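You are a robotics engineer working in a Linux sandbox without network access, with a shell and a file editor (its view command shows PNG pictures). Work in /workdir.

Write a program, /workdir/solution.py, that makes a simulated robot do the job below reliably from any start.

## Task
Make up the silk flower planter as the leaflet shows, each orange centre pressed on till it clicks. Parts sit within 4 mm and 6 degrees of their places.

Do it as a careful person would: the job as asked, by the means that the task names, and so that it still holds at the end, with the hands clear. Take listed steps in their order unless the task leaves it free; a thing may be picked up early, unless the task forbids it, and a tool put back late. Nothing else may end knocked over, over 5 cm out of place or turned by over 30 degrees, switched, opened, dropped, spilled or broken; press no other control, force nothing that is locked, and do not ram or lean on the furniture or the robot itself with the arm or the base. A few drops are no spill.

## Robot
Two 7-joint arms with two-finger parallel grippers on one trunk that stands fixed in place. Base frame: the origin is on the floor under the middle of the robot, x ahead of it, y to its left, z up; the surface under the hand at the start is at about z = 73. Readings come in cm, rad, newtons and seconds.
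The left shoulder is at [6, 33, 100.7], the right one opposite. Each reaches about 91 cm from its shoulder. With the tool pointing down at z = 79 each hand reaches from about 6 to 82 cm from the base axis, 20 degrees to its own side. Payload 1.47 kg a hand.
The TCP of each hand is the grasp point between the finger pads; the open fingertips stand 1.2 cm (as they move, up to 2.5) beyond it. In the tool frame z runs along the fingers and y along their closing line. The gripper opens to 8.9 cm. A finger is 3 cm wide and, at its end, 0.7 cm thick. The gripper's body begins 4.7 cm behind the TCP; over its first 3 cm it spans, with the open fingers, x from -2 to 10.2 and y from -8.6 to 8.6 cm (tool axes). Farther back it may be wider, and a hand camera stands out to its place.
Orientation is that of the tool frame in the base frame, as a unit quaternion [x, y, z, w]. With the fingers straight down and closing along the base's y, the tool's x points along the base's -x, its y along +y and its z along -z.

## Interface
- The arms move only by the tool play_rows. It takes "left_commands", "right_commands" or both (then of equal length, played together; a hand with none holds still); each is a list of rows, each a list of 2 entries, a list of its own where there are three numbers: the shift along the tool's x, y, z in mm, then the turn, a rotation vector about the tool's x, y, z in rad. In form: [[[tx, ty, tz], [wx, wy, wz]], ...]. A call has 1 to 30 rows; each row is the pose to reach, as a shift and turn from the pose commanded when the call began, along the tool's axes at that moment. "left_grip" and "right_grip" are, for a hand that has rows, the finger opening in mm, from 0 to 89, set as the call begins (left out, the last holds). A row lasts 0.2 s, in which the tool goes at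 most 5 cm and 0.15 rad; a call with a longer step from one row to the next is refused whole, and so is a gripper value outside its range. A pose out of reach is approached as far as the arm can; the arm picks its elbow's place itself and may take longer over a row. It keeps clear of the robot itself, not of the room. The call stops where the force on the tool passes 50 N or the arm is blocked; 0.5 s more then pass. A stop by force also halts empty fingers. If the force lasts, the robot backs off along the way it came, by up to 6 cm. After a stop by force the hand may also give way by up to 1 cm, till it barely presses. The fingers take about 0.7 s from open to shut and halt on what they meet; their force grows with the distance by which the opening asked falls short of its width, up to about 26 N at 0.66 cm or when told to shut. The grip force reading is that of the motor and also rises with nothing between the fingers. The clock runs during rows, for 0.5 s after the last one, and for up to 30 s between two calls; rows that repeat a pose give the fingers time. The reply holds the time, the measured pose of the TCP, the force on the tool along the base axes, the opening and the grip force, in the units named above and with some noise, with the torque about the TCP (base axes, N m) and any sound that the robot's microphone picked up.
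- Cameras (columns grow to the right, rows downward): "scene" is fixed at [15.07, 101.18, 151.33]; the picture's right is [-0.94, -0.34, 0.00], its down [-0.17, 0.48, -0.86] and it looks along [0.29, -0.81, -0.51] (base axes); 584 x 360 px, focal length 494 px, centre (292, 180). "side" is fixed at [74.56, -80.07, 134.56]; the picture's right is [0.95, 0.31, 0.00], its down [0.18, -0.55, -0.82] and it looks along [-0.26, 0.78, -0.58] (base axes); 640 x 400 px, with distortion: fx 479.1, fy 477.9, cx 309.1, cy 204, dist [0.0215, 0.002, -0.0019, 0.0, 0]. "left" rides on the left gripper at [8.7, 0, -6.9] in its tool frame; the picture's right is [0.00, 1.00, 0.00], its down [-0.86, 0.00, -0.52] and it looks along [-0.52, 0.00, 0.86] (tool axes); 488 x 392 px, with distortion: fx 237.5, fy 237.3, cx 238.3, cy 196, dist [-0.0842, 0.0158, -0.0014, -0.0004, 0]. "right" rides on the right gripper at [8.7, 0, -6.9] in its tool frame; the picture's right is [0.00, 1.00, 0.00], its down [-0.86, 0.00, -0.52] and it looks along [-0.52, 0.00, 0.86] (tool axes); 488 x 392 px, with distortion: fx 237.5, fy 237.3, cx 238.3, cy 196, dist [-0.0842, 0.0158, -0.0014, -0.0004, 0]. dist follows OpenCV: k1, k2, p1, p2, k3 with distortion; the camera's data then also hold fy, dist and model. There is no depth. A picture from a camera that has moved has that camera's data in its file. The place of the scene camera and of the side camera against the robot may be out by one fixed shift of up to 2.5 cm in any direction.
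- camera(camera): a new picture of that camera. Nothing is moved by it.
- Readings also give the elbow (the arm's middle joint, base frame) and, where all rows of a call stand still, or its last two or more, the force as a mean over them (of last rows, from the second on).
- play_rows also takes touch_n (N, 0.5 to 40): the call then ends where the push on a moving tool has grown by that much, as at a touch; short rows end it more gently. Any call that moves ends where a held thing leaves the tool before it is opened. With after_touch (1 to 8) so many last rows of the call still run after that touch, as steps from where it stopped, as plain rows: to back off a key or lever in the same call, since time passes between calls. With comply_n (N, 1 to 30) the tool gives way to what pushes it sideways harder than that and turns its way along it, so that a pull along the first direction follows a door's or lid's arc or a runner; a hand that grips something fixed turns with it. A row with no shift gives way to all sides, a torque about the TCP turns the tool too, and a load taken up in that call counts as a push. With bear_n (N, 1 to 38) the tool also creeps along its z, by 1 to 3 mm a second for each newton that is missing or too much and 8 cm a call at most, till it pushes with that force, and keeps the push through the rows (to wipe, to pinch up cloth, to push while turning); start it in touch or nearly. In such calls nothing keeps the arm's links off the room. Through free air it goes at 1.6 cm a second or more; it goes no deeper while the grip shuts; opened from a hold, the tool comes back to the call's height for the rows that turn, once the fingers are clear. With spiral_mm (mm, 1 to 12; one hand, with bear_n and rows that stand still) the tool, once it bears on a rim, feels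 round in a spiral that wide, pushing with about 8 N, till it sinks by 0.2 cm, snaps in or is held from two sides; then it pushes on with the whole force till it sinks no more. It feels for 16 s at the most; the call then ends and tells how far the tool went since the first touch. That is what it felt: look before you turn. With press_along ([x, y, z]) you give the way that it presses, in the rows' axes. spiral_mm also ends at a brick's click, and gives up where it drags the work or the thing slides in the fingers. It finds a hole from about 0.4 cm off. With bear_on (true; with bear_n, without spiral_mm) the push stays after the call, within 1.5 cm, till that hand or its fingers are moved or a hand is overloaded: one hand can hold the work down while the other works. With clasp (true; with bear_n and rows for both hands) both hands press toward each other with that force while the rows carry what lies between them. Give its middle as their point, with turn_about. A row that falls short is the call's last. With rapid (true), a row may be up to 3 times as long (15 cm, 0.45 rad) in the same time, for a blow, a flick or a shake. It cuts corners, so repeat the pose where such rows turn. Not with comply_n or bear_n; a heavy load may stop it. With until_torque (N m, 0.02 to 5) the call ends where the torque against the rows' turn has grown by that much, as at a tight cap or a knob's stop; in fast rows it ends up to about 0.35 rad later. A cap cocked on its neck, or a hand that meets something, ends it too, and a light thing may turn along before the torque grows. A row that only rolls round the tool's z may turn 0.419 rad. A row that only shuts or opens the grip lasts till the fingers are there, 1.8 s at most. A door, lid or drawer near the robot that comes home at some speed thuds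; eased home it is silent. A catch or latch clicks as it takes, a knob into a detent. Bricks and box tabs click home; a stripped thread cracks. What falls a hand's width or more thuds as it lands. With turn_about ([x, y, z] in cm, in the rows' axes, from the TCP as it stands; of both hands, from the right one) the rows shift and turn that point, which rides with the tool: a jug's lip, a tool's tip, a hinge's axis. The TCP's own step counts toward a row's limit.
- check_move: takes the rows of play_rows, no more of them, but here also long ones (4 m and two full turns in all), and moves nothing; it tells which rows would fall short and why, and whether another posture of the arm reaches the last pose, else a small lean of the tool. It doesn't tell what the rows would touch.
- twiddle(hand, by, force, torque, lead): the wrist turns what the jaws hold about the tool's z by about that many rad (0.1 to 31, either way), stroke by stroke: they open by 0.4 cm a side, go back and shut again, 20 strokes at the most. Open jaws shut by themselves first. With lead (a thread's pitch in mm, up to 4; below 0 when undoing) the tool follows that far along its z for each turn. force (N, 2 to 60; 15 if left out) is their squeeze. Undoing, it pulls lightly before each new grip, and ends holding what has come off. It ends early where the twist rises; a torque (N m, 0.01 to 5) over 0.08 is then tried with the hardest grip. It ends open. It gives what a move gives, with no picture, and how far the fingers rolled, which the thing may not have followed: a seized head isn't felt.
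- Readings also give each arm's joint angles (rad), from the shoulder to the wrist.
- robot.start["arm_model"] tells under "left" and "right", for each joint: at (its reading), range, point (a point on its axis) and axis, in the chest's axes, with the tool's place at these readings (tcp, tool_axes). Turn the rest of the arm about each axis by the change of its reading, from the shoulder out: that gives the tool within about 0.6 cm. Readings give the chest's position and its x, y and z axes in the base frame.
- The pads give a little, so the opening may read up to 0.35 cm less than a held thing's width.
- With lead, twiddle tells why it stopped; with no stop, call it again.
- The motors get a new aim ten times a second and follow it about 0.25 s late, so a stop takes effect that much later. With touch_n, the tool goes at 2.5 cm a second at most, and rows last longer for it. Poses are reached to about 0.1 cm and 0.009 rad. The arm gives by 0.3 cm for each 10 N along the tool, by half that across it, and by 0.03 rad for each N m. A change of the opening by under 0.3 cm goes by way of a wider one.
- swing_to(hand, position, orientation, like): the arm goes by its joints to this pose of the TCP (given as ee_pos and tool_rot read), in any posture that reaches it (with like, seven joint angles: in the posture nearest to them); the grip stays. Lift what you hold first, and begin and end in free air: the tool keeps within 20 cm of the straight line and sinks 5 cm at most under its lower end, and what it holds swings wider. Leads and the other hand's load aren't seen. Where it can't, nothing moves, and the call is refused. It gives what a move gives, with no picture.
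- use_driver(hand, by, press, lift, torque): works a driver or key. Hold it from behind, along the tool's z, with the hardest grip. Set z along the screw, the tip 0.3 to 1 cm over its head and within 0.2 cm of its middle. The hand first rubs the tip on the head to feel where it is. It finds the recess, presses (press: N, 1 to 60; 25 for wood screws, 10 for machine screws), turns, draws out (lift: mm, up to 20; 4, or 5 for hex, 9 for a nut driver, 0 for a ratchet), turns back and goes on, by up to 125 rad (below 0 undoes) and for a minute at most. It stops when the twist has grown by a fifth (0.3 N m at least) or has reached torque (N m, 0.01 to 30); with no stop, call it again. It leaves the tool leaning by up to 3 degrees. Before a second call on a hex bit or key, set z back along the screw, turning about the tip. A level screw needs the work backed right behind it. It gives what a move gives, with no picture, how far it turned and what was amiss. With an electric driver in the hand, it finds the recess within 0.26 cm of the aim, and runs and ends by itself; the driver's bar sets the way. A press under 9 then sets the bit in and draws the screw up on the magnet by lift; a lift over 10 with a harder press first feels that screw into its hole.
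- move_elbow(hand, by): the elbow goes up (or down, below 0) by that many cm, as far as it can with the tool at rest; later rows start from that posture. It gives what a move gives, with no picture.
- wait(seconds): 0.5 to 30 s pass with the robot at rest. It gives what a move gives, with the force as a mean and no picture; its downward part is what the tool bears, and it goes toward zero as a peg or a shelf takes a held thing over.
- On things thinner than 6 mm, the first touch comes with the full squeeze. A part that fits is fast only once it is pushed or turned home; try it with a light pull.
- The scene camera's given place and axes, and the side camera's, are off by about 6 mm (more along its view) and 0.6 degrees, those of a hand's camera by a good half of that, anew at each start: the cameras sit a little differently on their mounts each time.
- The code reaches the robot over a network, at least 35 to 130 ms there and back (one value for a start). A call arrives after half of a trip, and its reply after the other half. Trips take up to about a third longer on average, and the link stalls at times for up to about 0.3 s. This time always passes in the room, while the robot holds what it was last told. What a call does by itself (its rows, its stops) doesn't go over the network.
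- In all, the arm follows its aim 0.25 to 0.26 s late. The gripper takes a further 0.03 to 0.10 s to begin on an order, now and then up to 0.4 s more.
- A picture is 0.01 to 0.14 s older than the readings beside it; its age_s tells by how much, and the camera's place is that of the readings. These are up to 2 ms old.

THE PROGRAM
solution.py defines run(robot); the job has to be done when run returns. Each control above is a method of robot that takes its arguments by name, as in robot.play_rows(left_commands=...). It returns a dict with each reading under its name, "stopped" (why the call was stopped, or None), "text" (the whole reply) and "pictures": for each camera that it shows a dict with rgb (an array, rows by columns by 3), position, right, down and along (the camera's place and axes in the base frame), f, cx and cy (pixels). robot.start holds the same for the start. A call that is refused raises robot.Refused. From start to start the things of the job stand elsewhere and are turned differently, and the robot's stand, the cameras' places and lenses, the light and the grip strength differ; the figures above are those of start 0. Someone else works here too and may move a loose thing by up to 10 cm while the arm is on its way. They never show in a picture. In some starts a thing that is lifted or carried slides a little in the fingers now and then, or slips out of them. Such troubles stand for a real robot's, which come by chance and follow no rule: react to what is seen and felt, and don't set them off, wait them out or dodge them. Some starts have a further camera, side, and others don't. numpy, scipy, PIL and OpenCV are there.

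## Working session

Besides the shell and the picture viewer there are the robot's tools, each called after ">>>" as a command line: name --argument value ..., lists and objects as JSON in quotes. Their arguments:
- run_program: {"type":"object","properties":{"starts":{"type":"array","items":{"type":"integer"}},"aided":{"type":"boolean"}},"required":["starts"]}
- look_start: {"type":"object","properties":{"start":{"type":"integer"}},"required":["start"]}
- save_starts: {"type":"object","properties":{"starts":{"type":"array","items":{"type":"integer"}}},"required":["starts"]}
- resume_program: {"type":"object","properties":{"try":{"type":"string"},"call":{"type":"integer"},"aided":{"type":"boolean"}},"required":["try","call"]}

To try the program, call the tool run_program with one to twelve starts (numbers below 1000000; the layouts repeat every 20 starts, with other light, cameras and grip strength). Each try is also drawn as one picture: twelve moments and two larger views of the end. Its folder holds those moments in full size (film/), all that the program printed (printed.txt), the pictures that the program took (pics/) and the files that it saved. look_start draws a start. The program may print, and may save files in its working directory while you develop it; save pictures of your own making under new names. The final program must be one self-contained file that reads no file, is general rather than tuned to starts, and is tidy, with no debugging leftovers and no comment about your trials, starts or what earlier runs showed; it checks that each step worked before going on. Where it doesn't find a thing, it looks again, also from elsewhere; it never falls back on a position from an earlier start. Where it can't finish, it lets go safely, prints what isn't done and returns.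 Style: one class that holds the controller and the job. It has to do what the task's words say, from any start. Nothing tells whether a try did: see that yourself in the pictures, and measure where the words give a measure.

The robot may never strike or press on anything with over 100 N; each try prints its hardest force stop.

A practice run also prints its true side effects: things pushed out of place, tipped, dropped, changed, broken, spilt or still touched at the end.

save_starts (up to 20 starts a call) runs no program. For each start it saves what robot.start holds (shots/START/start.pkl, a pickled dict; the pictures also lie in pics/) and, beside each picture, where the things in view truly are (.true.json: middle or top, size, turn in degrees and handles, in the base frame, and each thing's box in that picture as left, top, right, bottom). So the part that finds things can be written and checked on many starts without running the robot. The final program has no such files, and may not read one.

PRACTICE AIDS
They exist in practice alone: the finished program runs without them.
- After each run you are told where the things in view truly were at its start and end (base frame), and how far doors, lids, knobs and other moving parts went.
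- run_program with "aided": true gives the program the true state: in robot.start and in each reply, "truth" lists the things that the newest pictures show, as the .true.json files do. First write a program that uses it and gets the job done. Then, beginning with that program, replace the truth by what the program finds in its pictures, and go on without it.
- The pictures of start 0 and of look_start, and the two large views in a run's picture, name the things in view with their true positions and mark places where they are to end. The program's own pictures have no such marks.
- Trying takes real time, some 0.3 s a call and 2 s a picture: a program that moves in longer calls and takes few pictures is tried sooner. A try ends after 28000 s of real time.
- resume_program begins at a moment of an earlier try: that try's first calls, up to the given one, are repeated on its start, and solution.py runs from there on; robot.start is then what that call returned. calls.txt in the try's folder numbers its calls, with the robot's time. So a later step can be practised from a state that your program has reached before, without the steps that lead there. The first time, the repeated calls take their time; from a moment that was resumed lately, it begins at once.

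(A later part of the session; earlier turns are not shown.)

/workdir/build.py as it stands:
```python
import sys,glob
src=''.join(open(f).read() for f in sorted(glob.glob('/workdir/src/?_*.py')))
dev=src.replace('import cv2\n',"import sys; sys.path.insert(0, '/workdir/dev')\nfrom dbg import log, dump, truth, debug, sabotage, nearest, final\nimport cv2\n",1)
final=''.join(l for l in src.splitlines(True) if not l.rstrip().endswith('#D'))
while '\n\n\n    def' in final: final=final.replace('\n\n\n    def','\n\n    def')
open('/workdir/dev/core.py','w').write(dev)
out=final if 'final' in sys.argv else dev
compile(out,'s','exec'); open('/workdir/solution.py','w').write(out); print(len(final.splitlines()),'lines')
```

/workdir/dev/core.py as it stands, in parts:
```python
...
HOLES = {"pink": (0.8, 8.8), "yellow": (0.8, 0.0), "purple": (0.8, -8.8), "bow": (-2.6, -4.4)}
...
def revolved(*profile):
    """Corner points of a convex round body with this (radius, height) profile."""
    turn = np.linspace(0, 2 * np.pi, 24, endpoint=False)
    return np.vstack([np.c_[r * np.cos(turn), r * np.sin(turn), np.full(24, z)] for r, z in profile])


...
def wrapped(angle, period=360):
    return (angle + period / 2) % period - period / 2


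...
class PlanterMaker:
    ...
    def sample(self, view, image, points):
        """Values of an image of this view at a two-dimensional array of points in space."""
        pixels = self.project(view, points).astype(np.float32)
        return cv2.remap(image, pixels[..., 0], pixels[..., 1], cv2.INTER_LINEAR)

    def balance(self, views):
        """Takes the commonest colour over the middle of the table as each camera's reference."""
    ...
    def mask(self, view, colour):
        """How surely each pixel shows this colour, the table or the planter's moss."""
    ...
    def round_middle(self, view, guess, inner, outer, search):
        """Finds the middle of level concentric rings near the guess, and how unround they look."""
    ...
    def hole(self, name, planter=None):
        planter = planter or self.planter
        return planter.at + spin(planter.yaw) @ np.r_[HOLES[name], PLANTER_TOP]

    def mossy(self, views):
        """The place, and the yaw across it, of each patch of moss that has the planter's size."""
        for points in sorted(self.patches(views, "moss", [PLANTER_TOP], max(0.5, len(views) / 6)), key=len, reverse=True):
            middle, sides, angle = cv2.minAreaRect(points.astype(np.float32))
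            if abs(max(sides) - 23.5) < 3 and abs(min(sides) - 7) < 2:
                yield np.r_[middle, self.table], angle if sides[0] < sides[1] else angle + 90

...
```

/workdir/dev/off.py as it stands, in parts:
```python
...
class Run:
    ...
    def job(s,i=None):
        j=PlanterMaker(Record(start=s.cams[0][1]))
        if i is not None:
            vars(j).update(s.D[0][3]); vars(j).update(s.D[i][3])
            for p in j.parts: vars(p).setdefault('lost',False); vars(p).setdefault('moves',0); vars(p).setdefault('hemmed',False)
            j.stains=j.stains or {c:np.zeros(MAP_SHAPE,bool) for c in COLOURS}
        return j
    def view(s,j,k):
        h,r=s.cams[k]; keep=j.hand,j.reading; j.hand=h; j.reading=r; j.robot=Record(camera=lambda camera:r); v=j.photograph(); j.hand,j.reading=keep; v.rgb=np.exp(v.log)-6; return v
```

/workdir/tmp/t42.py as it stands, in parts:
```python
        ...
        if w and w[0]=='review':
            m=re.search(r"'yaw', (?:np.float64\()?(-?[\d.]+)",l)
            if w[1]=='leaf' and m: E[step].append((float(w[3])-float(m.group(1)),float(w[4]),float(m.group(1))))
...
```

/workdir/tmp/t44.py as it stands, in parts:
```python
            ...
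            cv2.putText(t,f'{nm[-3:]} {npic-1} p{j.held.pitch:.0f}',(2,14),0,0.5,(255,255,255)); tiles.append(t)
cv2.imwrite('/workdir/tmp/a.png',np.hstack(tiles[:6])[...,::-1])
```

View /workdir/runs/024_start1042/film.png

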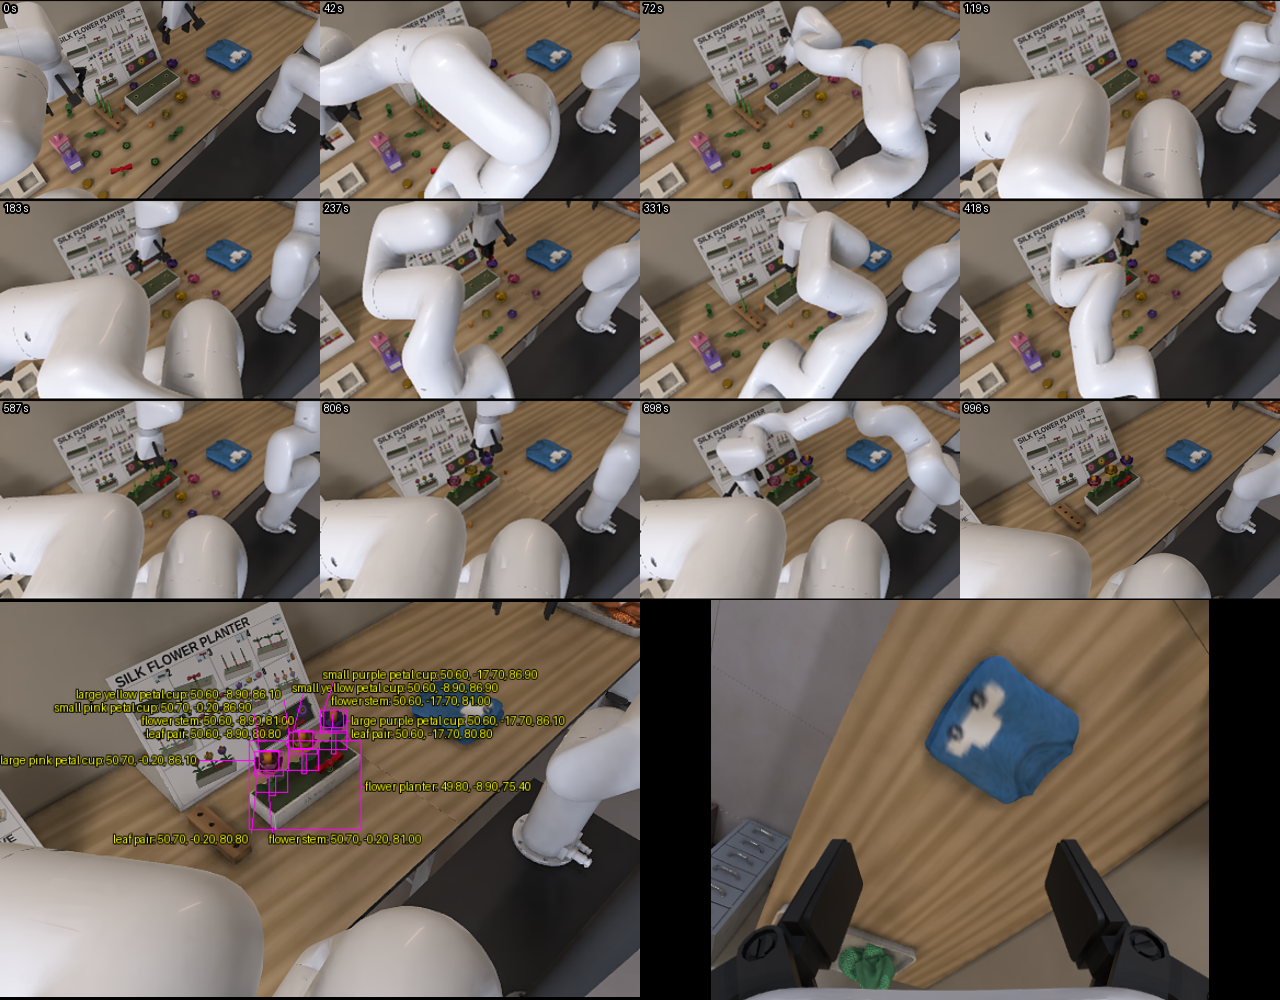

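```bash
cd /workdir && cat > dev/ends.py <<'E'
import sys,glob,os,cv2,numpy as np
tiles=[]
for run in sorted(glob.glob('/workdir/runs/'+sys.argv[1]+'_*')):
    f=sorted(glob.glob(run+'/pics/*.png'),key=lambda p:int(os.path.basename(p).split('_')[0]))[-1]
    im=cv2.imread(f); h,w=im.shape[:2]; im=im[h//2-95:h//2+85,w//2-135:w//2+125]
    im=cv2.resize(im,None,fx=1.9,fy=1.9,interpolation=cv2.INTER_CUBIC); cv2.putText(im,run.split('start')[-1],(4,18),0,0.6,(255,255,255),2); tiles.append(im)
while len(tiles)%3: tiles.append(0*tiles[0])
cv2.imwrite('/workdir/tmp/a.png',np.vstack([np.hstack(tiles[i:i+3]) for i in range(0,len(tiles),3)]))
E
python dev/ends.py 024
```

```text
(no output)
```

View /workdir/tmp/a.png

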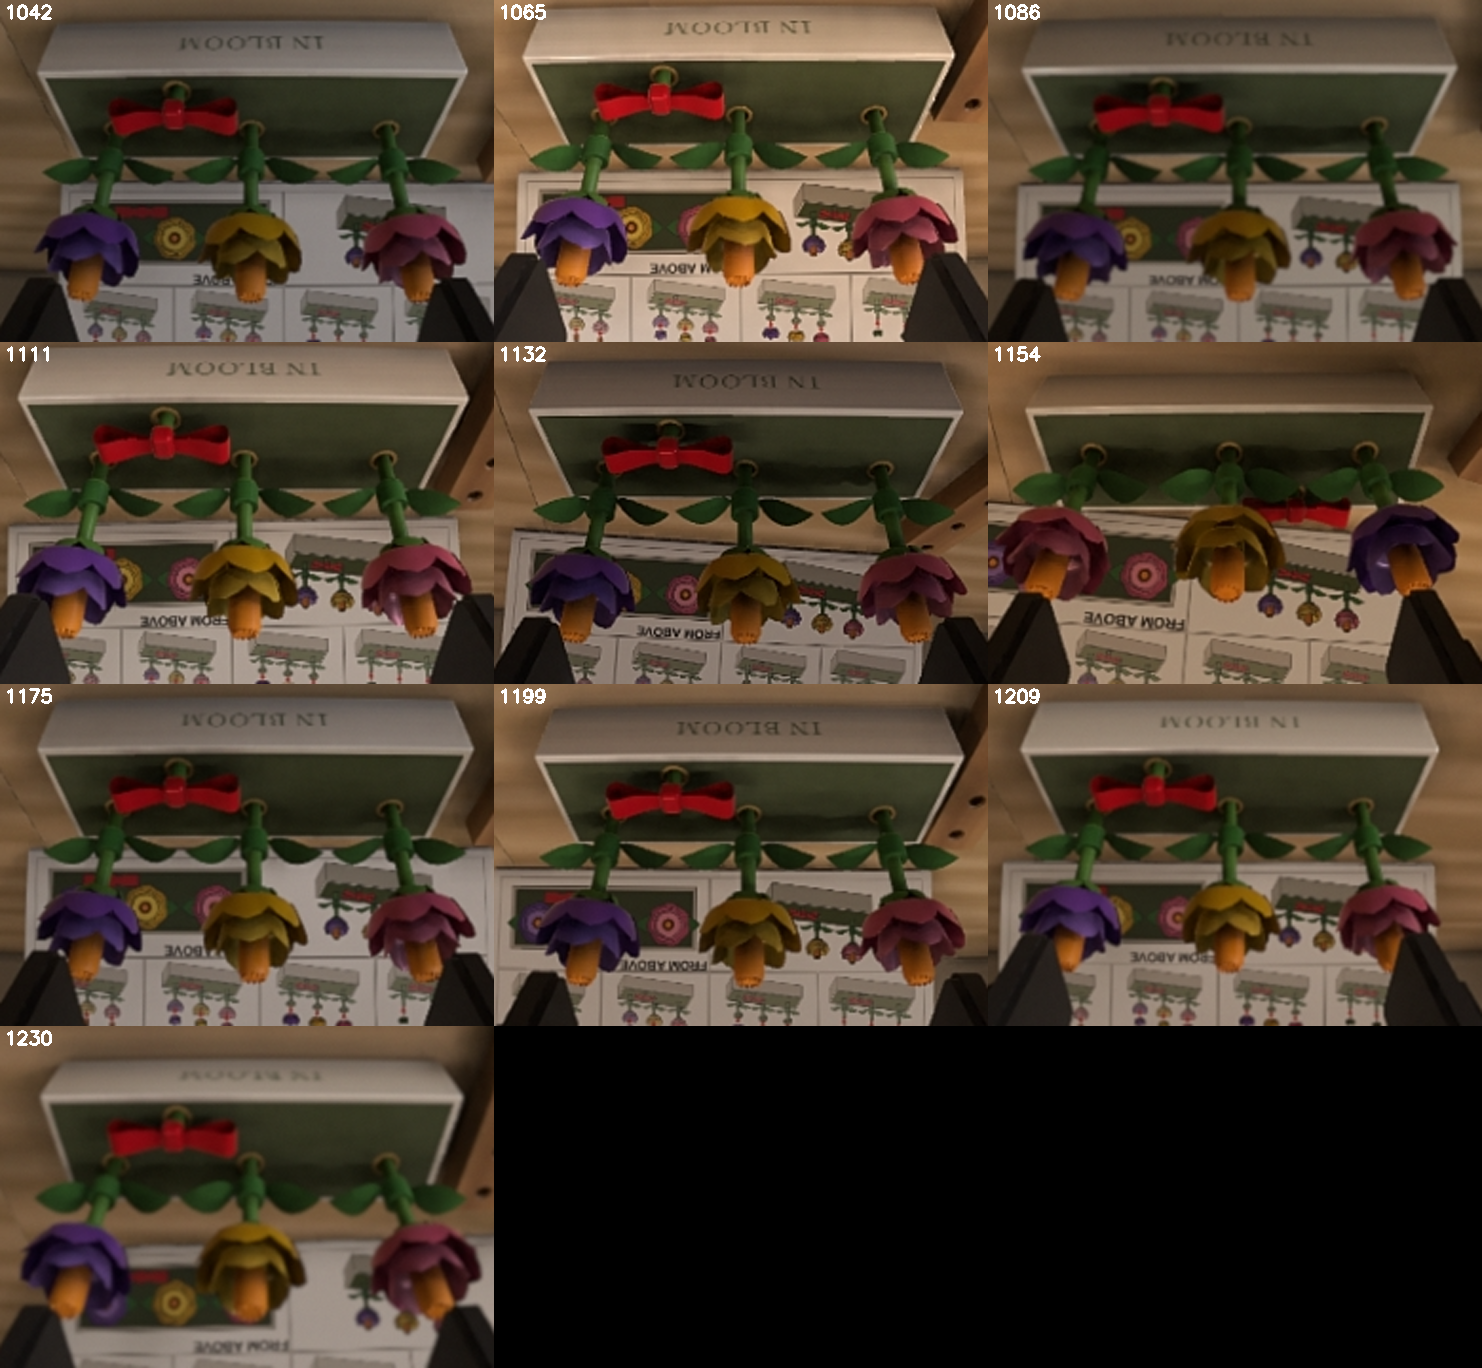

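```bash
cd /workdir && python build.py && cat dev/summ.py | head -40
```

```text
1570 lines
import sys,re,glob,os
import numpy as np
def sq(s): return re.sub(r'np\.float\d+\(([^)]*)\)',r'\1',re.sub(r' +',' ',s)).replace('[ ','[').replace(' ]',']').strip()
for run in sorted(sum([glob.glob('/workdir/runs/'+a+'*') for a in sys.argv[1:]],[])):
    L=open(run+'/log.txt').read().split('\n'); blocks=[[('survey','','')]]; pic=call=t=''
    for l in L:
        if l.startswith('  #'):
            w=l.split(); call=w[0]
            if w[1].startswith('pic'): pic=w[1]
            elif w[1]=='check': blocks[-1].append(('  CHECK '+(re.search(r'\(row \d+: ([^;(]*)',l) or [0,l[-80:]])[1],call,pic))
            else:
                t=w[1]; rest=re.sub(r'\{.*\}','',l.split(' w ')[1]).split(None,1)
                if len(rest)>1 and 'stopped' in rest[1] and 'touch' not in rest[1][:45]: blocks[-1].append(('  STOP '+rest[1][:110],call,pic))
            continue
        if l.startswith('PLAN '): blocks.append([])
        blocks[-1].append((l,call,pic))
    print('==',run[14:],call,t,len(blocks)-1,'plans |',sq(open(run+'/printed.txt').read()[-300:].replace('\n',' ')))
    for b in blocks:
        notes=[]; pr=[l for l,_,_ in b if 'probe' in l]
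        for l,c,p in b[1:]:
            w=l.split()
            if not w: continue
            if w[0]=='review':
                if abs(float(w[3]))>3 or float(w[4])<0.6: notes.append(p+' '+sq(l))
            elif w[0]=='last':
                if not float(w[2])>0.4 or float(w[3])>0.2: notes.append(p+' '+sq(l))
            elif w[0]=='slip':
                v=[float(x) for x in re.search(r'\[([^\]]*)\]',l).group(1).split()]
                if np.abs(v).max()>0.2: notes.append(p+' '+sq(l))
            elif w[0]=='push':
                if float(w[1])>12: notes.append(sq(l))
            elif w[0]=='WAYS': notes.append(sq(l).replace('None, ','').replace(', ',' '))
            elif w[0].isupper() and w[0]!='TRUE': notes.append((c+' '+p+' ' if w[0] in('MISHAP','BLOB','SABOTAGE','STOP','DOUBT','BAD','STRAIGHTEN') else '')+sq(l)[:210])
        if len(pr)>2: notes.append(f'{len(pr)} probes: '+' '.join(sq(re.search(r'foot (\[.*\])',l).group(1))+re.search(r'entry (\S+)',l).group(1) for l in pr[-4:]))
        if notes: print(' ',b[0][1],sq(b[0][0])[5:70],'|',' | '.join(dict.fromkeys(notes))[:int(os.environ.get('W',700))])
```

>>> run_program --starts '[1241,1262,1283,1304,1325,1346,1367,1388,1409,1433]' --aided true

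```text
start 1241: the program ran to its end; ended at 546 s after 298 calls; force stops 0; side effects: none; picture: runs/025_start1241/film.png
truly, at the start (base frame, cm): flower planter middle [68.0, -4.9, 75.4], turned -96.0 degrees; flower stem middle [67.4, 14.7, 80.0], turned -100.0 degrees; leaf pair middle [79.4, 23.3, 73.7], turned 166.0 degrees; flower calyx middle [55.7, -8.3, 73.5], turned 115.0 degrees; large pink petal cup middle [68.1, -26.9, 74.0], turned -98.0 degrees; small pink petal cup middle [77.0, -23.3, 74.0], turned -162.0 degrees; flower stem middle [71.2, 14.1, 80.0], turned -100.0 degrees; leaf pair middle [67.0, 24.1, 73.7], turned -142.0 degrees; flower calyx middle [46.8, -19.8, 73.5], turned 118.0 degrees; large yellow petal cup middle [60.0, -33.4, 74.0], turned -88.0 degrees; small yellow petal cup middle [56.9, -18.3, 74.0], turned 21.0 degrees; flower stem middle [74.9, 13.4, 80.0], turned -100.0 degrees; leaf pair middle [49.5, 23.3, 73.7], turned -122.0 degrees; flower calyx middle [57.3, 27.7, 73.5], turned -129.0 degrees; large purple petal cup middle [81.1, -38.1, 74.0], turned 13.0 degrees; small purple petal cup middle [47.4, -30.9, 74.0], turned 65.0 degrees
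truly, at the end (base frame, cm): flower planter middle [68.0, -4.9, 75.4], turned -96.0 degrees; flower stem middle [67.4, 14.7, 80.0], turned -100.0 degrees; leaf pair middle [79.4, 23.3, 73.7], turned 166.0 degrees; flower calyx middle [55.5, -8.3, 73.5], turned 115.0 degrees; large pink petal cup middle [68.1, -26.9, 74.0], turned -98.0 degrees; small pink petal cup middle [77.0, -23.3, 74.0], turned -162.0 degrees; flower stem middle [71.2, 14.1, 80.0], turned -100.0 degrees; leaf pair middle [67.0, 24.1, 73.7], turned -142.0 degrees; flower calyx middle [46.8, -19.8, 73.5], turned 118.0 degrees; large yellow petal cup middle [60.0, -33.4, 74.0], turned -88.0 degrees; small yellow petal cup middle [56.9, -18.3, 74.0], turned 21.0 degrees; flower stem middle [74.9, 13.4, 80.0], turned -100.0 degrees; leaf pair middle [49.5, 23.3, 73.7], turned -122.0 degrees; flower calyx middle [57.3, 27.7, 73.5], turned -129.0 degrees; large purple petal cup middle [81.1, -38.1, 74.0], turned 13.0 degrees; small purple petal cup middle [47.4, -30.9, 74.0], turned 65.0 degrees
Stopped because the red bow could not be taken to its place. Steps not done: bow, stem, leaf, calyx, large, small, centre.

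start 1262: the program ran to its end; ended at 726 s after 418 calls; force stops 0; side effects: none; picture: runs/025_start1262/film.png
truly, at the start (base frame, cm): flower planter middle [49.8, -8.9, 75.4], turned -90.0 degrees; flower stem middle [50.5, 12.9, 80.0], turned -87.0 degrees; leaf pair middle [28.4, -0.8, 73.7], turned 93.0 degrees; flower calyx middle [37.4, 16.1, 73.5], turned 67.0 degrees; large pink petal cup middle [42.7, -27.6, 74.0], turned 91.0 degrees; small pink petal cup middle [30.1, -27.7, 74.0], turned -83.0 degrees; flower stem middle [54.3, 13.1, 80.0], turned -87.0 degrees; leaf pair middle [50.0, 21.7, 73.7], turned -116.0 degrees; flower calyx middle [25.3, 12.9, 73.5], turned -68.0 degrees; large yellow petal cup middle [39.6, -15.6, 74.0], turned -101.0 degrees; small yellow petal cup middle [37.4, -4.7, 74.0], turned 114.0 degrees; flower stem middle [58.1, 13.2, 80.0], turned -87.0 degrees; leaf pair middle [66.7, 23.1, 73.7], turned -21.0 degrees; flower calyx middle [42.3, 26.2, 73.5], turned -167.0 degrees; large purple petal cup middle [57.0, -28.0, 74.0], turned 175.0 degrees; small purple petal cup middle [58.5, -5.1, 74.0], turned 38.0 degrees
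truly, at the end (base frame, cm): flower planter middle [55.6, -9.0, 75.4], turned -91.0 degrees; flower stem middle [50.5, 12.9, 80.0], turned -87.0 degrees; leaf pair middle [28.4, -0.8, 73.7], turned 93.0 degrees; flower calyx middle [37.4, 16.1, 73.5], turned 67.0 degrees; large pink petal cup middle [42.7, -27.6, 74.0], turned 91.0 degrees; small pink petal cup middle [30.1, -27.7, 74.0], turned -83.0 degrees; flower stem middle [54.3, 13.1, 80.0], turned -87.0 degrees; leaf pair middle [50.0, 21.7, 73.7], turned -116.0 degrees; flower calyx middle [25.3, 12.9, 73.5], turned -68.0 degrees; large yellow petal cup middle [33.0, 8.8, 74.3], turned -111.0 degrees; small yellow petal cup middle [37.4, -4.7, 74.0], turned 114.0 degrees; flower stem middle [58.1, 13.2, 80.0], turned -87.0 degrees; leaf pair middle [66.7, 23.1, 73.7], turned -21.0 degrees; flower calyx middle [42.3, 26.2, 73.5], turned -167.0 degrees; large purple petal cup middle [57.0, -28.0, 74.0], turned 175.0 degrees; small purple petal cup middle [30.0, -12.1, 74.0], turned 15.0 degrees
Stopped because the red bow could not be taken to its place. Steps not done: bow, stem, leaf, calyx, large, small, centre.

start 1283: the program ran to its end; ended at 1309 s after 791 calls; force stops 0; side effects: none; picture: runs/025_start1283/film.png
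truly, at the start (base frame, cm): flower planter middle [55.2, 9.6, 75.4], turned -88.0 degrees; flower stem middle [46.3, 31.0, 80.0], turned -97.0 degrees; leaf pair middle [48.4, 40.1, 73.7], turned -114.0 degrees; flower calyx middle [40.1, 20.8, 73.5], turned 124.0 degrees; large pink petal cup middle [45.3, -19.7, 74.0], turned -45.0 degrees; small pink petal cup middle [33.7, 7.8, 74.0], turned 5.0 degrees; flower stem middle [50.1, 30.5, 80.0], turned -97.0 degrees; leaf pair middle [37.6, 40.7, 73.7], turned 59.0 degrees; flower calyx middle [46.2, 3.7, 73.5], turned -154.0 degrees; large yellow petal cup middle [37.1, -1.0, 74.0], turned -47.0 degrees; small yellow petal cup middle [39.9, 8.6, 74.0], turned 79.0 degrees; flower stem middle [53.9, 30.0, 80.0], turned -97.0 degrees; leaf pair middle [41.7, 15.0, 73.7], turned -180.0 degrees; flower calyx middle [64.0, 12.8, 73.5], turned -126.0 degrees; large purple petal cup middle [55.7, -18.4, 74.0], turned -161.0 degrees; small purple petal cup middle [33.5, -15.0, 74.0], turned -157.0 degrees
truly, at the end (base frame, cm): flower planter middle [55.2, 9.6, 75.4], turned -88.0 degrees; flower stem middle [55.7, 18.4, 81.0], turned -110.0 degrees; leaf pair middle [55.7, 18.4, 80.8], turned 92.0 degrees; flower calyx middle [56.0, 9.6, 84.6], turned 133.0 degrees; large pink petal cup middle [55.7, 18.4, 86.1], turned -64.0 degrees; small pink petal cup middle [55.7, 18.5, 86.9], turned 0.0 degrees; flower stem middle [56.0, 9.7, 81.0], turned -96.0 degrees; leaf pair middle [56.3, 0.9, 80.8], turned 92.0 degrees; flower calyx middle [56.4, 0.8, 84.6], turned -143.0 degrees; large yellow petal cup middle [56.0, 9.6, 86.1], turned -76.0 degrees; small yellow petal cup middle [56.0, 9.7, 86.9], turned -137.0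 degrees; flower stem middle [56.4, 0.8, 81.0], turned -98.0 degrees; leaf pair middle [55.9, 9.7, 80.8], turned -87.0 degrees; flower calyx middle [55.7, 18.4, 84.6], turned -116.0 degrees; large purple petal cup middle [56.4, 0.8, 86.1], turned -162.0 degrees; small purple petal cup middle [56.3, 0.8, 86.9], turned -156.0 degrees
The planter is made up.

start 1304: the program ran to its end; ended at 281 s after 190 calls; force stops 0; side effects: none; picture: runs/025_start1304/film.png
truly, at the start (base frame, cm): flower planter middle [67.8, 2.5, 75.4], turned -91.0 degrees; flower stem middle [62.4, 19.0, 80.0], turned -90.0 degrees; leaf pair middle [61.7, 28.9, 73.7], turned -111.0 degrees; flower calyx middle [55.2, 26.8, 73.5], turned 85.0 degrees; large pink petal cup middle [44.8, -29.5, 74.0], turned -113.0 degrees; small pink petal cup middle [53.0, -4.6, 74.0], turned 38.0 degrees; flower stem middle [66.2, 19.0, 80.0], turned -90.0 degrees; leaf pair middle [79.7, 29.8, 73.7], turned 121.0 degrees; flower calyx middle [48.8, 32.7, 73.5], turned 33.0 degrees; large yellow petal cup middle [43.2, -1.3, 74.0], turned -48.0 degrees; small yellow petal cup middle [53.6, -31.0, 74.0], turned 11.0 degrees; flower stem middle [70.0, 19.0, 80.0], turned -90.0 degrees; leaf pair middle [70.7, 29.3, 73.7], turned -80.0 degrees; flower calyx middle [53.0, 13.8, 73.5], turned -158.0 degrees; large purple petal cup middle [57.8, -21.5, 74.0], turned 179.0 degrees; small purple petal cup middle [57.1, -14.1, 74.0], turned -48.0 degrees
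truly, at the end (base frame, cm): flower planter middle [67.8, 2.5, 75.4], turned -91.0 degrees; flower stem middle [62.4, 19.0, 80.0], turned -90.0 degrees; leaf pair middle [61.7, 28.9, 73.7], turned -111.0 degrees; flower calyx middle [55.2, 26.8, 73.5], turned 85.0 degrees; large pink petal cup middle [44.8, -29.5, 74.0], turned -113.0 degrees; small pink petal cup middle [53.0, -4.6, 74.0], turned 38.0 degrees; flower stem middle [66.2, 19.0, 80.0], turned -90.0 degrees; leaf pair middle [79.7, 29.8, 73.7], turned 121.0 degrees; flower calyx middle [48.8, 32.7, 73.5], turned 33.0 degrees; large yellow petal cup middle [43.2, -1.3, 74.0], turned -48.0 degrees; small yellow petal cup middle [53.6, -31.0, 74.0], turned 11.0 degrees; flower stem middle [70.0, 19.0, 80.0], turned -90.0 degrees; leaf pair middle [70.7, 29.3, 73.7], turned -80.0 degrees; flower calyx middle [53.0, 13.8, 73.5], turned -158.0 degrees; large purple petal cup middle [57.8, -21.5, 74.0], turned 179.0 degrees; small purple petal cup middle [57.1, -14.1, 74.0], turned -48.0 degrees
Stopped because not all the parts were found. Steps not done: bow, stem, leaf, calyx, large, small, centre.

start 1325: the program ran to its end; ended at 1069 s after 658 calls; force stops 0; side effects: none; picture: runs/025_start1325/film.png
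truly, at the start (base frame, cm): flower planter middle [59.8, -5.3, 75.4], turned -92.0 degrees; flower stem middle [55.0, 12.1, 80.0], turned -94.0 degrees; leaf pair middle [34.7, 1.5, 73.7], turned -19.0 degrees; flower calyx middle [45.4, 21.1, 73.5], turned 88.0 degrees; large pink petal cup middle [38.2, -12.0, 74.0], turned -8.0 degrees; small pink petal cup middle [46.2, -33.8, 74.0], turned -73.0 degrees; flower stem middle [58.8, 11.8, 80.0], turned -94.0 degrees; leaf pair middle [61.7, 24.4, 73.7], turned 20.0 degrees; flower calyx middle [36.9, 14.2, 73.5], turned 46.0 degrees; large yellow petal cup middle [59.2, -29.6, 74.0], turned -163.0 degrees; small yellow petal cup middle [36.7, -24.9, 74.0], turned 75.0 degrees; flower stem middle [62.6, 11.5, 80.0], turned -94.0 degrees; leaf pair middle [77.8, 24.8, 73.7], turned -122.0 degrees; flower calyx middle [43.7, 9.6, 73.5], turned 0.0 degrees; large purple petal cup middle [49.2, -8.8, 74.0], turned -33.0 degrees; small purple petal cup middle [65.2, -21.8, 74.0], turned -2.0 degrees
truly, at the end (base frame, cm): flower planter middle [59.8, -5.3, 75.4], turned -92.0 degrees; flower stem middle [60.6, -5.4, 81.0], turned -103.0 degrees; leaf pair middle [60.3, -14.2, 80.8], turned -93.0 degrees; flower calyx middle [60.9, 3.4, 84.6], turned 88.0 degrees; large pink petal cup middle [60.9, 3.5, 86.1], turned -9.0 degrees; small pink petal cup middle [61.0, 3.5, 86.9], turned -75.0 degrees; flower stem middle [60.3, -14.2, 81.0], turned -94.0 degrees; leaf pair middle [60.7, -5.4, 80.8], turned -93.0 degrees; flower calyx middle [60.6, -5.4, 84.6], turned 46.0 degrees; large yellow petal cup middle [60.6, -5.4, 86.1], turned 167.0 degrees; small yellow petal cup middle [60.6, -5.4, 86.9], turned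 76.0 degrees; flower stem middle [61.0, 3.5, 81.0], turned -94.0 degrees; leaf pair middle [60.9, 3.5, 80.8], turned 87.0 degrees; flower calyx middle [60.3, -14.2, 84.6], turned 1.0 degrees; large purple petal cup middle [60.3, -14.2, 86.1], turned -63.0 degrees; small purple petal cup middle [60.3, -14.2, 86.9], turned -13.0 degrees
The planter is made up.

start 1346: the program ran to its end; ended at 627 s after 368 calls; force stops 0; side effects: none; picture: runs/025_start1346/film.png
truly, at the start (base frame, cm): flower planter middle [54.3, 4.0, 75.4], turned -90.0 degrees; flower stem middle [51.0, 23.5, 80.0], turned -72.0 degrees; leaf pair middle [40.8, 11.4, 73.7], turned -179.0 degrees; flower calyx middle [40.3, 31.1, 73.5], turned 168.0 degrees; large pink petal cup middle [41.5, -2.2, 74.0], turned 160.0 degrees; small pink petal cup middle [62.9, -15.2, 74.0], turned 11.0 degrees; flower stem middle [54.6, 24.7, 80.0], turned -72.0 degrees; leaf pair middle [64.7, 25.5, 73.7], turned -89.0 degrees; flower calyx middle [32.7, 37.5, 73.5], turned 18.0 degrees; large yellow petal cup middle [51.9, -22.3, 74.0], turned 172.0 degrees; small yellow petal cup middle [34.0, 22.5, 74.0], turned -36.0 degrees; flower stem middle [58.2, 25.9, 80.0], turned -72.0 degrees; leaf pair middle [55.4, 35.1, 73.7], turned -18.0 degrees; flower calyx middle [41.4, 6.2, 73.5], turned 60.0 degrees; large purple petal cup middle [63.5, -4.4, 74.0], turned 0.0 degrees; small purple petal cup middle [30.8, 4.0, 74.0], turned -31.0 degrees
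truly, at the end (base frame, cm): flower planter middle [54.3, 4.0, 75.4], turned -90.0 degrees; flower stem middle [55.1, 12.8, 81.0], turned -72.0 degrees; leaf pair middle [40.8, 11.4, 73.7], turned -179.0 degrees; flower calyx middle [40.3, 31.1, 73.5], turned 168.0 degrees; large pink petal cup middle [41.5, -2.2, 74.0], turned 160.0 degrees; small pink petal cup middle [62.9, -15.2, 74.0], turned 11.0 degrees; flower stem middle [55.1, 4.0, 81.0], turned -96.0 degrees; leaf pair middle [64.7, 25.5, 73.7], turned -89.0 degrees; flower calyx middle [32.7, 37.5, 73.5], turned 18.0 degrees; large yellow petal cup middle [51.9, -22.3, 74.0], turned 172.0 degrees; small yellow petal cup middle [34.0, 22.5, 74.0], turned -36.0 degrees; flower stem middle [64.3, 14.0, 73.8], turned 148.0 degrees; leaf pair middle [55.4, 35.1, 73.7], turned -18.0 degrees; flower calyx middle [41.4, 6.2, 73.5], turned 60.0 degrees; large purple petal cup middle [32.5, -9.5, 74.0], turned -8.0 degrees; small purple petal cup middle [30.8, 4.0, 74.0], turned -31.0 degrees
Stopped because the green stem could not be taken to its place. Steps not done: stem, leaf, calyx, large, small, centre.

start 1367: the program ran to its end; ended at 1486 s after 883 calls; force stops 0; side effects: none; picture: runs/025_start1367/film.png
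truly, at the start (base frame, cm): flower planter middle [66.7, -2.0, 75.4], turned 90.0 degrees; flower stem middle [59.6, 26.5, 80.0], turned -91.0 degrees; leaf pair middle [41.3, 35.9, 73.7], turned 34.0 degrees; flower calyx middle [57.2, 14.4, 73.5], turned -42.0 degrees; large pink petal cup middle [59.4, -22.0, 74.0], turned 127.0 degrees; small pink petal cup middle [46.0, -26.8, 74.0], turned 79.0 degrees; flower stem middle [63.4, 26.5, 80.0], turned -91.0 degrees; leaf pair middle [63.3, 35.9, 73.7], turned 19.0 degrees; flower calyx middle [49.9, 5.5, 73.5], turned 88.0 degrees; large yellow petal cup middle [52.0, -7.4, 74.0], turned -23.0 degrees; small yellow petal cup middle [41.4, 3.2, 74.0], turned -132.0 degrees; flower stem middle [67.2, 26.4, 80.0], turned -91.0 degrees; leaf pair middle [75.7, 32.1, 73.7], turned -51.0 degrees; flower calyx middle [51.3, 33.3, 73.5], turned 8.0 degrees; large purple petal cup middle [71.5, -24.6, 74.0], turned 63.0 degrees; small purple petal cup middle [41.2, -10.4, 74.0], turned -151.0 degrees
truly, at the end (base frame, cm): flower planter middle [66.7, -2.0, 75.4], turned 90.0 degrees; flower stem middle [66.0, -10.9, 81.0], turned -108.0 degrees; leaf pair middle [65.9, -2.0, 80.8], turned -89.0 degrees; flower calyx middle [65.9, 6.8, 84.6], turned -33.0 degrees; large pink petal cup middle [66.0, -10.9, 86.1], turned 178.0 degrees; small pink petal cup middle [65.9, -10.8, 86.9], turned 93.0 degrees; flower stem middle [65.9, -2.1, 81.0], turned -94.0 degrees; leaf pair middle [65.9, -10.9, 80.8], turned -88.0 degrees; flower calyx middle [65.9, -2.1, 84.6], turned 129.0 degrees; large yellow petal cup middle [65.9, -2.1, 86.1], turned -44.0 degrees; small yellow petal cup middle [65.9, -2.1, 86.9], turned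 -132.0 degrees; flower stem middle [65.8, 6.8, 81.0], turned -90.0 degrees; leaf pair middle [65.8, 6.8, 80.8], turned -90.0 degrees; flower calyx middle [66.0, -10.9, 84.6], turned -102.0 degrees; large purple petal cup middle [65.9, 6.8, 86.1], turned 114.0 degrees; small purple petal cup middle [65.8, 6.8, 86.9], turned -3.0 degrees
The planter is made up.

start 1388: the program ran to its end; ended at 1529 s after 898 calls; force stops 0; side effects: none; picture: runs/025_start1388/film.png
truly, at the start (base frame, cm): flower planter middle [65.1, -10.0, 75.4], turned -92.0 degrees; flower stem middle [63.5, 8.6, 80.0], turned -97.0 degrees; leaf pair middle [75.5, 19.7, 73.7], turned 170.0 degrees; flower calyx middle [39.4, -17.6, 73.5], turned -145.0 degrees; large pink petal cup middle [72.3, -39.7, 74.0], turned -1.0 degrees; small pink petal cup middle [45.0, -37.3, 74.0], turned -97.0 degrees; flower stem middle [67.2, 8.1, 80.0], turned -97.0 degrees; leaf pair middle [46.3, 22.6, 73.7], turned -16.0 degrees; flower calyx middle [42.0, -7.9, 73.5], turned 137.0 degrees; large yellow petal cup middle [62.5, -29.9, 74.0], turned -66.0 degrees; small yellow petal cup middle [52.6, -17.2, 74.0], turned 25.0 degrees; flower stem middle [71.0, 7.6, 80.0], turned -97.0 degrees; leaf pair middle [51.9, -3.9, 73.7], turned 123.0 degrees; flower calyx middle [44.3, 0.3, 73.5], turned 61.0 degrees; large purple petal cup middle [72.1, -30.2, 74.0], turned 132.0 degrees; small purple petal cup middle [50.2, -29.7, 74.0], turned -6.0 degrees
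truly, at the end (base frame, cm): flower planter middle [65.1, -10.0, 75.4], turned -92.0 degrees; flower stem middle [65.8, -10.1, 81.0], turned 63.0 degrees; leaf pair middle [66.3, -1.2, 80.8], turned 88.0 degrees; flower calyx middle [66.2, -1.3, 84.6], turned -144.0 degrees; large pink petal cup middle [66.2, -1.2, 86.1], turned -22.0 degrees; small pink petal cup middle [66.2, -1.2, 86.9], turned -87.0 degrees; flower stem middle [65.5, -18.8, 81.0], turned -98.0 degrees; leaf pair middle [65.8, -10.1, 80.8], turned -92.0 degrees; flower calyx middle [65.6, -18.8, 84.6], turned 137.0 degrees; large yellow petal cup middle [65.8, -10.1, 86.1], turned -35.0 degrees; small yellow petal cup middle [65.8, -10.1, 86.9], turned 25.0 degrees; flower stem middle [66.2, -1.2, 81.0], turned -88.0 degrees; leaf pair middle [65.6, -18.8, 80.8], turned -92.0 degrees; flower calyx middle [65.8, -10.1, 84.6], turned 60.0 degrees; large purple petal cup middle [65.5, -18.8, 86.1], turned 132.0 degrees; small purple petal cup middle [65.5, -18.8, 86.9], turned -2.0 degrees
The planter is made up.

start 1409: the program ran to its end; ended at 1394 s after 805 calls; force stops 0; side effects: none; picture: runs/025_start1409/film.png
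truly, at the start (base frame, cm): flower planter middle [59.3, -1.0, 75.4], turned -90.0 degrees; flower stem middle [47.4, 19.2, 80.0], turned -63.0 degrees; leaf pair middle [48.6, 2.7, 73.7], turned -31.0 degrees; flower calyx middle [52.2, 29.8, 73.5], turned 138.0 degrees; large pink petal cup middle [72.8, -28.8, 74.0], turned -180.0 degrees; small pink petal cup middle [65.2, -30.5, 74.0], turned 125.0 degrees; flower stem middle [50.8, 20.9, 80.0], turned -63.0 degrees; leaf pair middle [81.4, 25.2, 73.7], turned 8.0 degrees; flower calyx middle [60.7, 18.0, 73.5], turned -48.0 degrees; large yellow petal cup middle [47.9, -13.2, 74.0], turned -148.0 degrees; small yellow petal cup middle [52.2, -22.4, 74.0], turned 123.0 degrees; flower stem middle [54.1, 22.6, 80.0], turned -63.0 degrees; leaf pair middle [60.4, 31.4, 73.7], turned 10.0 degrees; flower calyx middle [35.4, 18.7, 73.5], turned -170.0 degrees; large purple petal cup middle [66.1, -18.7, 74.0], turned -97.0 degrees; small purple petal cup middle [42.6, -23.5, 74.0], turned -98.0 degrees
truly, at the end (base frame, cm): flower planter middle [59.3, -1.0, 75.4], turned -90.0 degrees; flower stem middle [60.1, 7.8, 81.0], turned -100.0 degrees; leaf pair middle [60.1, -1.0, 80.8], turned -90.0 degrees; flower calyx middle [60.1, -1.0, 84.6], turned 79.0 degrees; large pink petal cup middle [60.1, 7.9, 86.1], turned 110.0 degrees; small pink petal cup middle [60.1, 7.8, 86.9], turned 127.0 degrees; flower stem middle [60.1, -1.0, 81.0], turned -61.0 degrees; leaf pair middle [60.1, 7.8, 80.8], turned -90.0 degrees; flower calyx middle [60.1, 7.9, 84.6], turned -30.0 degrees; large yellow petal cup middle [60.1, -1.0, 86.1], turned 179.0 degrees; small yellow petal cup middle [60.1, -1.0, 86.9],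 turned 86.0 degrees; flower stem middle [60.1, -9.8, 81.0], turned -63.0 degrees; leaf pair middle [60.1, -9.8, 80.8], turned -90.0 degrees; large purple petal cup middle [60.1, -9.8, 86.1], turned -97.0 degrees; small purple petal cup middle [60.1, -9.8, 86.9], turned -97.0 degrees; bow pick middle [56.7, -5.4, 77.5], turned -91.0 degrees
The planter is made up.

start 1433: the program ran to its end; ended at 1111 s after 648 calls; force stops 0; side effects: none; picture: runs/025_start1433/film.png
truly, at the start (base frame, cm): flower planter middle [53.1, 7.1, 75.4], turned -100.0 degrees; flower stem middle [47.4, 24.0, 80.0], turned -90.0 degrees; leaf pair middle [42.9, 32.5, 73.7], turned -101.0 degrees; flower calyx middle [24.9, 12.4, 73.5], turned -147.0 degrees; large pink petal cup middle [32.1, -7.2, 74.0], turned -76.0 degrees; small pink petal cup middle [35.5, 1.6, 74.0], turned -152.0 degrees; flower stem middle [51.2, 24.0, 80.0], turned -90.0 degrees; leaf pair middle [54.0, 31.4, 73.7], turned 175.0 degrees; flower calyx middle [34.0, 21.0, 73.5], turned -47.0 degrees; large yellow petal cup middle [40.9, 16.8, 74.0], turned -1.0 degrees; small yellow petal cup middle [26.1, 0.9, 74.0], turned -80.0 degrees; flower stem middle [55.0, 24.0, 80.0], turned -90.0 degrees; leaf pair middle [70.5, 29.9, 73.7], turned 139.0 degrees; flower calyx middle [32.5, 34.4, 73.5], turned 65.0 degrees; large purple petal cup middle [54.4, -12.8, 74.0], turned 69.0 degrees; small purple petal cup middle [28.1, -21.5, 74.0], turned 102.0 degrees
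truly, at the end (base frame, cm): flower planter middle [53.1, 7.1, 75.4], turned -100.0 degrees; flower stem middle [53.9, 7.0, 81.0], turned -80.0 degrees; leaf pair middle [53.9, 6.9, 80.8], turned -99.0 degrees; flower calyx middle [53.9, 7.0, 84.6], turned -146.0 degrees; large pink petal cup middle [55.4, 15.6, 86.1], turned -66.0 degrees; small pink petal cup middle [55.4, 15.6, 86.9], turned -151.0 degrees; flower stem middle [52.3, -1.7, 81.0], turned -90.0 degrees; leaf pair middle [52.3, -1.6, 80.8], turned 79.0 degrees; flower calyx middle [55.4, 15.7, 84.6], turned -26.0 degrees; large yellow petal cup middle [53.9, 6.9, 86.1], turned 0.0 degrees; small yellow petal cup middle [53.9, 6.9, 86.9], turned -83.0 degrees; flower stem middle [55.4, 15.6, 81.0], turned -81.0 degrees; leaf pair middle [55.4, 15.7, 80.8], turned 80.0 degrees; flower calyx middle [52.3, -1.7, 84.6], turned 25.0 degrees; large purple petal cup middle [52.3, -1.7, 86.1], turned 89.0 degrees; small purple petal cup middle [52.3, -1.7, 86.9], turned 99.0 degrees
The planter is made up.
```

```bash
cd /workdir && W=600 python dev/summ.py 025_start1304 025_start1262 | cut -c1-700; grep -E "^parts|^rings" runs/025_start1304/log.txt | sed 's/np.float64//g' | cut -c1-1100
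```

```text
== 025_start1262 #418 t726 4 plans | Stopped because the red bow could not be taken to its place. Steps not done: bow, stem, leaf, calyx, large, small, centre.
  #127 bow ['bow'] [29.5 24.1 73.] left -24 0 | #144 pic29 DOUBT | #151 pic30 SABOTAGE bow [-4.5 -2. 22.8] -7 | #154 pic30 MISHAP the red bow slipped out of the fingers | #175 pic36 BLOB bow [43.8 -13.8 76.7] 371 3 | WAYS [(61 0.6 0.58) (119 5.7 0.41) (61 0.6 0.4) (0 0.0 0.28) (55 0.3 0.61)] | #185 pic39 BLOB bow [61. -17.5 78.6] 445 3 | WAYS [(31 4.2 0.05) (127 11.8 0.01) (31 0.0 0.0) (0 0.0 0.0) (144 6.6 0.24)] | #195 pic42 BLOB bow [48. -12. 88.9] 24 3 | WAYS [(85 5.1 0.39) (85 5.1 0.36) (59 5.0 0.07) (85 5.1 0.17) (58 0.4 0.63)] | FOUND bow [44.1 -9.9 73.3] tilt 58 None 0.63 TRUE None | #195 pic42 MISHAP the red bow could not be taken t
  #241 bow ['bow'] [44.1 -10. 73.2] left 0 0 | pic54 last look 0.0 0.5 | #250 pic54 BAD GRASP True 0.56 | #252 pic54 MISHAP the red bow could not be gripped | #278 pic60 BLOB bow [37. 8.4 75.8] 887 3 | WAYS [(54 0.0 0.6) (126 5.8 0.53) (90 2.5 0.51) (85 2.6 0.3) (61 0.2 0.73)] | FOUND bow [39.5 11.8 73.2] tilt 61 None 0.73 TRUE None | #278 pic60 MISHAP the red bow could not be taken to its place | #304 pic66 BLOB bow [31.4 40.2 75.9] 182 3 | WAYS [(85 0.4 0.53) (85 0.4 0.5) (90 2.6 0.42) (85 0.4 0.42) (80 0.0 0.44)] | #314 pic69 BLOB bow [37.3 8.1 75.8] 393 3 | WAYS [(54 0.0 0.61) (126 5.8 0.53) (90 2.6 0.51) (85 2.7 0.3) (60 0.2 0.74)] | 
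== 025_start1304 #190 t281 0 plans | Stopped because not all the parts were found. Steps not done: bow, stem, leaf, calyx, large, small, centre.
   y | FINAL 0 parts;
rings [0, 4]
```

```bash
cd /workdir && grep -vE "check" runs/025_start1304/log.txt | cut -c1-150 | awk 'NR<=14'; python - <<'E'
import sys; sys.path.insert(0,'/workdir/dev')
from off import *
for nm in ('025_start1304','025_start1262'):
    r=Run(nm); last=None
    for n,name,kw,rep in r.L:
        T=[t for t in rep.get('truth',[]) or [] if 'planter' in t['name']]
        if T:
            c=(tuple(T[0]['centre']),T[0]['yaw'])
            if c!=last: print(nm,n,name,rep.get('time'),c); last=c
E
ls runs/025_start1304/pics | head -12 | tr '\n' ' '; cat dev/pic.py
```

```text
  #1 t1 r n3 [43.49, -15.74, 102.02] F [0.6, 0.1, 0.2] w 8.89   
  #2 t4 swing_tor n0 [34.0, -53.96, 104.01] F [0.8, -0.3, 0.2] w 8.89 {'hand': 'right', 'position': [34.0, -54.0, 104.0], 'orientation': [0.4617486132
  #3 t6 swing_tol n0 [33.99, 54.03, 104.0] F [-0.3, -0.1, 0.4] w 8.9 {'hand': 'left', 'position': [34.0, 54.0, 104.0], 'orientation': [-0.461748613235
  #5 t9 l n8 [42.1, 33.92, 102.07] F [0.2, -0.2, 0.9] w 8.9 {'left_grip': 89.0}  
  #6 pic0 left
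  #8 t11 l n9 [42.77, 5.71, 102.14] F [0.3, 0.8, -0.1] w 8.9 {'left_grip': 89.0}  
  #9 pic1 left
  #11 t14 l n8 [63.27, 2.68, 93.1] F [0.1, -0.6, -0.6] w 8.9 {'left_grip': 89.0}  
  #12 pic2 left
rings [0, 4]
  #14 t18 l n14 [54.72, 23.03, 103.25] F [0.2, -0.2, -0.1] w 8.9 {'left_grip': 89.0}  
  #15 pic3 left
  #17 t22 l n15 [44.54, 21.99, 102.49] F [-0.5, 0.9, -0.1] w 8.9 {'left_grip': 89.0}  
  #18 pic4 left
025_start1304 1 play_rows 1.2 ((67.8, 2.5, 75.4), -91.0)
025_start1262 1 swing_to 3.4 ((49.8, -8.9, 75.4), -90.0)
025_start1262 247 play_rows 419.6 ((55.6, -9.0, 75.4), -91.0)
000_left.json 000_left.png 000_right.json 000_right.png 000_scene.json 000_scene.png 000_side.json 000_side.png 007_left.json 007_left.png 010_left.json 010_left.png """python dev/pic.py RUN ncols zoom x0,y0,x1,y1 pic pic ...  -> tmp/a.png"""
import sys; sys.path.insert(0,'/workdir/dev')
from vis import *; from rec import load
import glob
def pics(run):
    return [r['pictures'][kw['camera']] for n,name,kw,r in load(run) if name=='camera']
def R(s): return sorted(glob.glob(f'/workdir/runs/*{s}'))[-1]
if __name__=='__main__':
    n=int(sys.argv[1]); z=float(sys.argv[2]); b=[int(v) for v in sys.argv[3].split(',')]; ims=[]
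    for a in sys.argv[4:]:
        if 'start' in a: P=pics(R(a)); continue
        im=P[int(a)]['rgb'][b[1]:b[3],b[0]:b[2]]; im=cv2.resize(im,None,fx=z,fy=z,interpolation=cv2.INTER_CUBIC); cv2.putText(im,a,(3,14),0,0.5,(255,255,255)); ims.append(im)
    save('/workdir/tmp/a.png',tile(ims,n).astype(np.float32),0.75)
```

```bash
cd /workdir && export OMP_NUM_THREADS=1 OPENBLAS_NUM_THREADS=1 && cat > tmp/t52.py <<'E'
import sys; sys.path.insert(0,'/workdir/dev')
from off import *
r=Run('025_start1304'); j=r.job()
V=[r.view(j,k) for k in range(len(r.cams))]
print(len(V)); j.balance(V[:2]); print(j.wood, list(j.mossy(V[:2])))
j.balance(V); print(j.wood)
for at,ac in j.mossy(V[:2]):
  for turn in (0,180):
    P=Record(at=at,yaw=wrapped(ac+turn)); print(P)
    for k,v in enumerate(V[:27]):
        if np.linalg.norm(v.origin-at)>50: continue
        out=[]
        for name in HOLES:
            m,u=j.round_middle(v,j.hole(name,P),0.6,1.15,0.75)
            moss=j.sample(v,j.mask(v,'moss'),m+revolved((1.3,0),(0.7,0)).reshape(2,-1,3))
            out.append(f'{u:.2f}/{moss[0].mean():.1f}/{moss[1].mean():.1f}')
        if abs(P.yaw)<90: print(k,v.hand[0],*out)
E
python tmp/t52.py; python dev/pic.py 3 1 0,0,488,392 025_start1304 1 2 10 12 20 24
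```

```text
49
{'left': array([4.89, 4.65, 4.28], dtype=float32)} [(array([66.55,  2.62, 73.  ]), 178.9583740234375)]
{'left': array([4.87, 4.63, 4.27], dtype=float32), 'right': array([4.91, 4.65, 4.29], dtype=float32)}
namespace(at=array([66.55,  2.62, 73.  ]), yaw=178.9583740234375)
namespace(at=array([66.55,  2.62, 73.  ]), yaw=-1.0416259765625)
1 l 0.38/1.0/0.1 0.37/1.0/0.1 0.46/1.0/0.1 0.62/0.7/0.1
2 l 0.08/1.0/0.0 0.05/1.0/0.0 0.07/1.0/0.0 0.16/0.8/0.0
3 l 0.52/1.0/1.0 inf/0.0/0.0 inf/0.0/0.0 inf/0.0/0.0
4 l 0.39/1.0/1.0 0.16/1.0/1.0 0.29/1.0/1.0 0.79/0.2/0.0
6 l 0.38/1.0/1.0 0.24/1.0/1.0 0.26/1.0/1.0 0.72/0.0/0.0
8 l 0.42/0.9/1.0 0.59/0.9/1.0 0.33/0.9/1.0 0.85/0.6/0.2
9 l 0.33/1.0/1.0 0.31/1.0/1.0 0.34/1.0/1.0 0.75/0.0/0.0
10 l 0.53/0.9/1.0 0.35/1.0/1.0 0.58/0.9/1.0 0.80/0.6/0.3
11 l 0.12/1.0/0.0 0.12/1.0/0.0 0.10/1.0/0.0 0.21/0.8/0.0
12 l 0.09/1.0/0.0 0.03/1.0/0.0 0.05/1.0/0.0 0.13/0.8/0.0
14 r inf/0.0/0.0 0.27/1.0/1.0 0.41/1.0/1.0 0.74/0.1/0.0
15 r inf/0.0/0.0 inf/0.0/0.0 inf/0.0/0.0 inf/0.0/0.0
16 r inf/0.0/0.0 0.55/0.9/1.0 0.35/1.0/1.0 0.81/0.5/0.3
18 r 0.41/1.0/1.0 0.56/1.0/1.0 0.39/1.0/1.0 inf/0.1/0.0
20 r 0.28/1.0/1.0 0.29/1.0/1.0 0.37/1.0/1.0 0.75/0.0/0.0
21 r 0.51/1.0/1.0 0.38/0.9/1.0 0.70/0.9/1.0 0.88/0.2/0.0
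22 r 0.59/0.9/1.0 0.41/0.9/1.0 0.50/0.9/1.0 0.76/0.5/0.4
23 r 0.47/1.0/1.0 0.40/1.0/1.0 0.68/1.0/1.0 0.78/0.1/0.0
24 r 0.49/1.0/1.0 0.39/1.0/1.0 0.51/0.9/1.0 0.77/0.5/0.4
```

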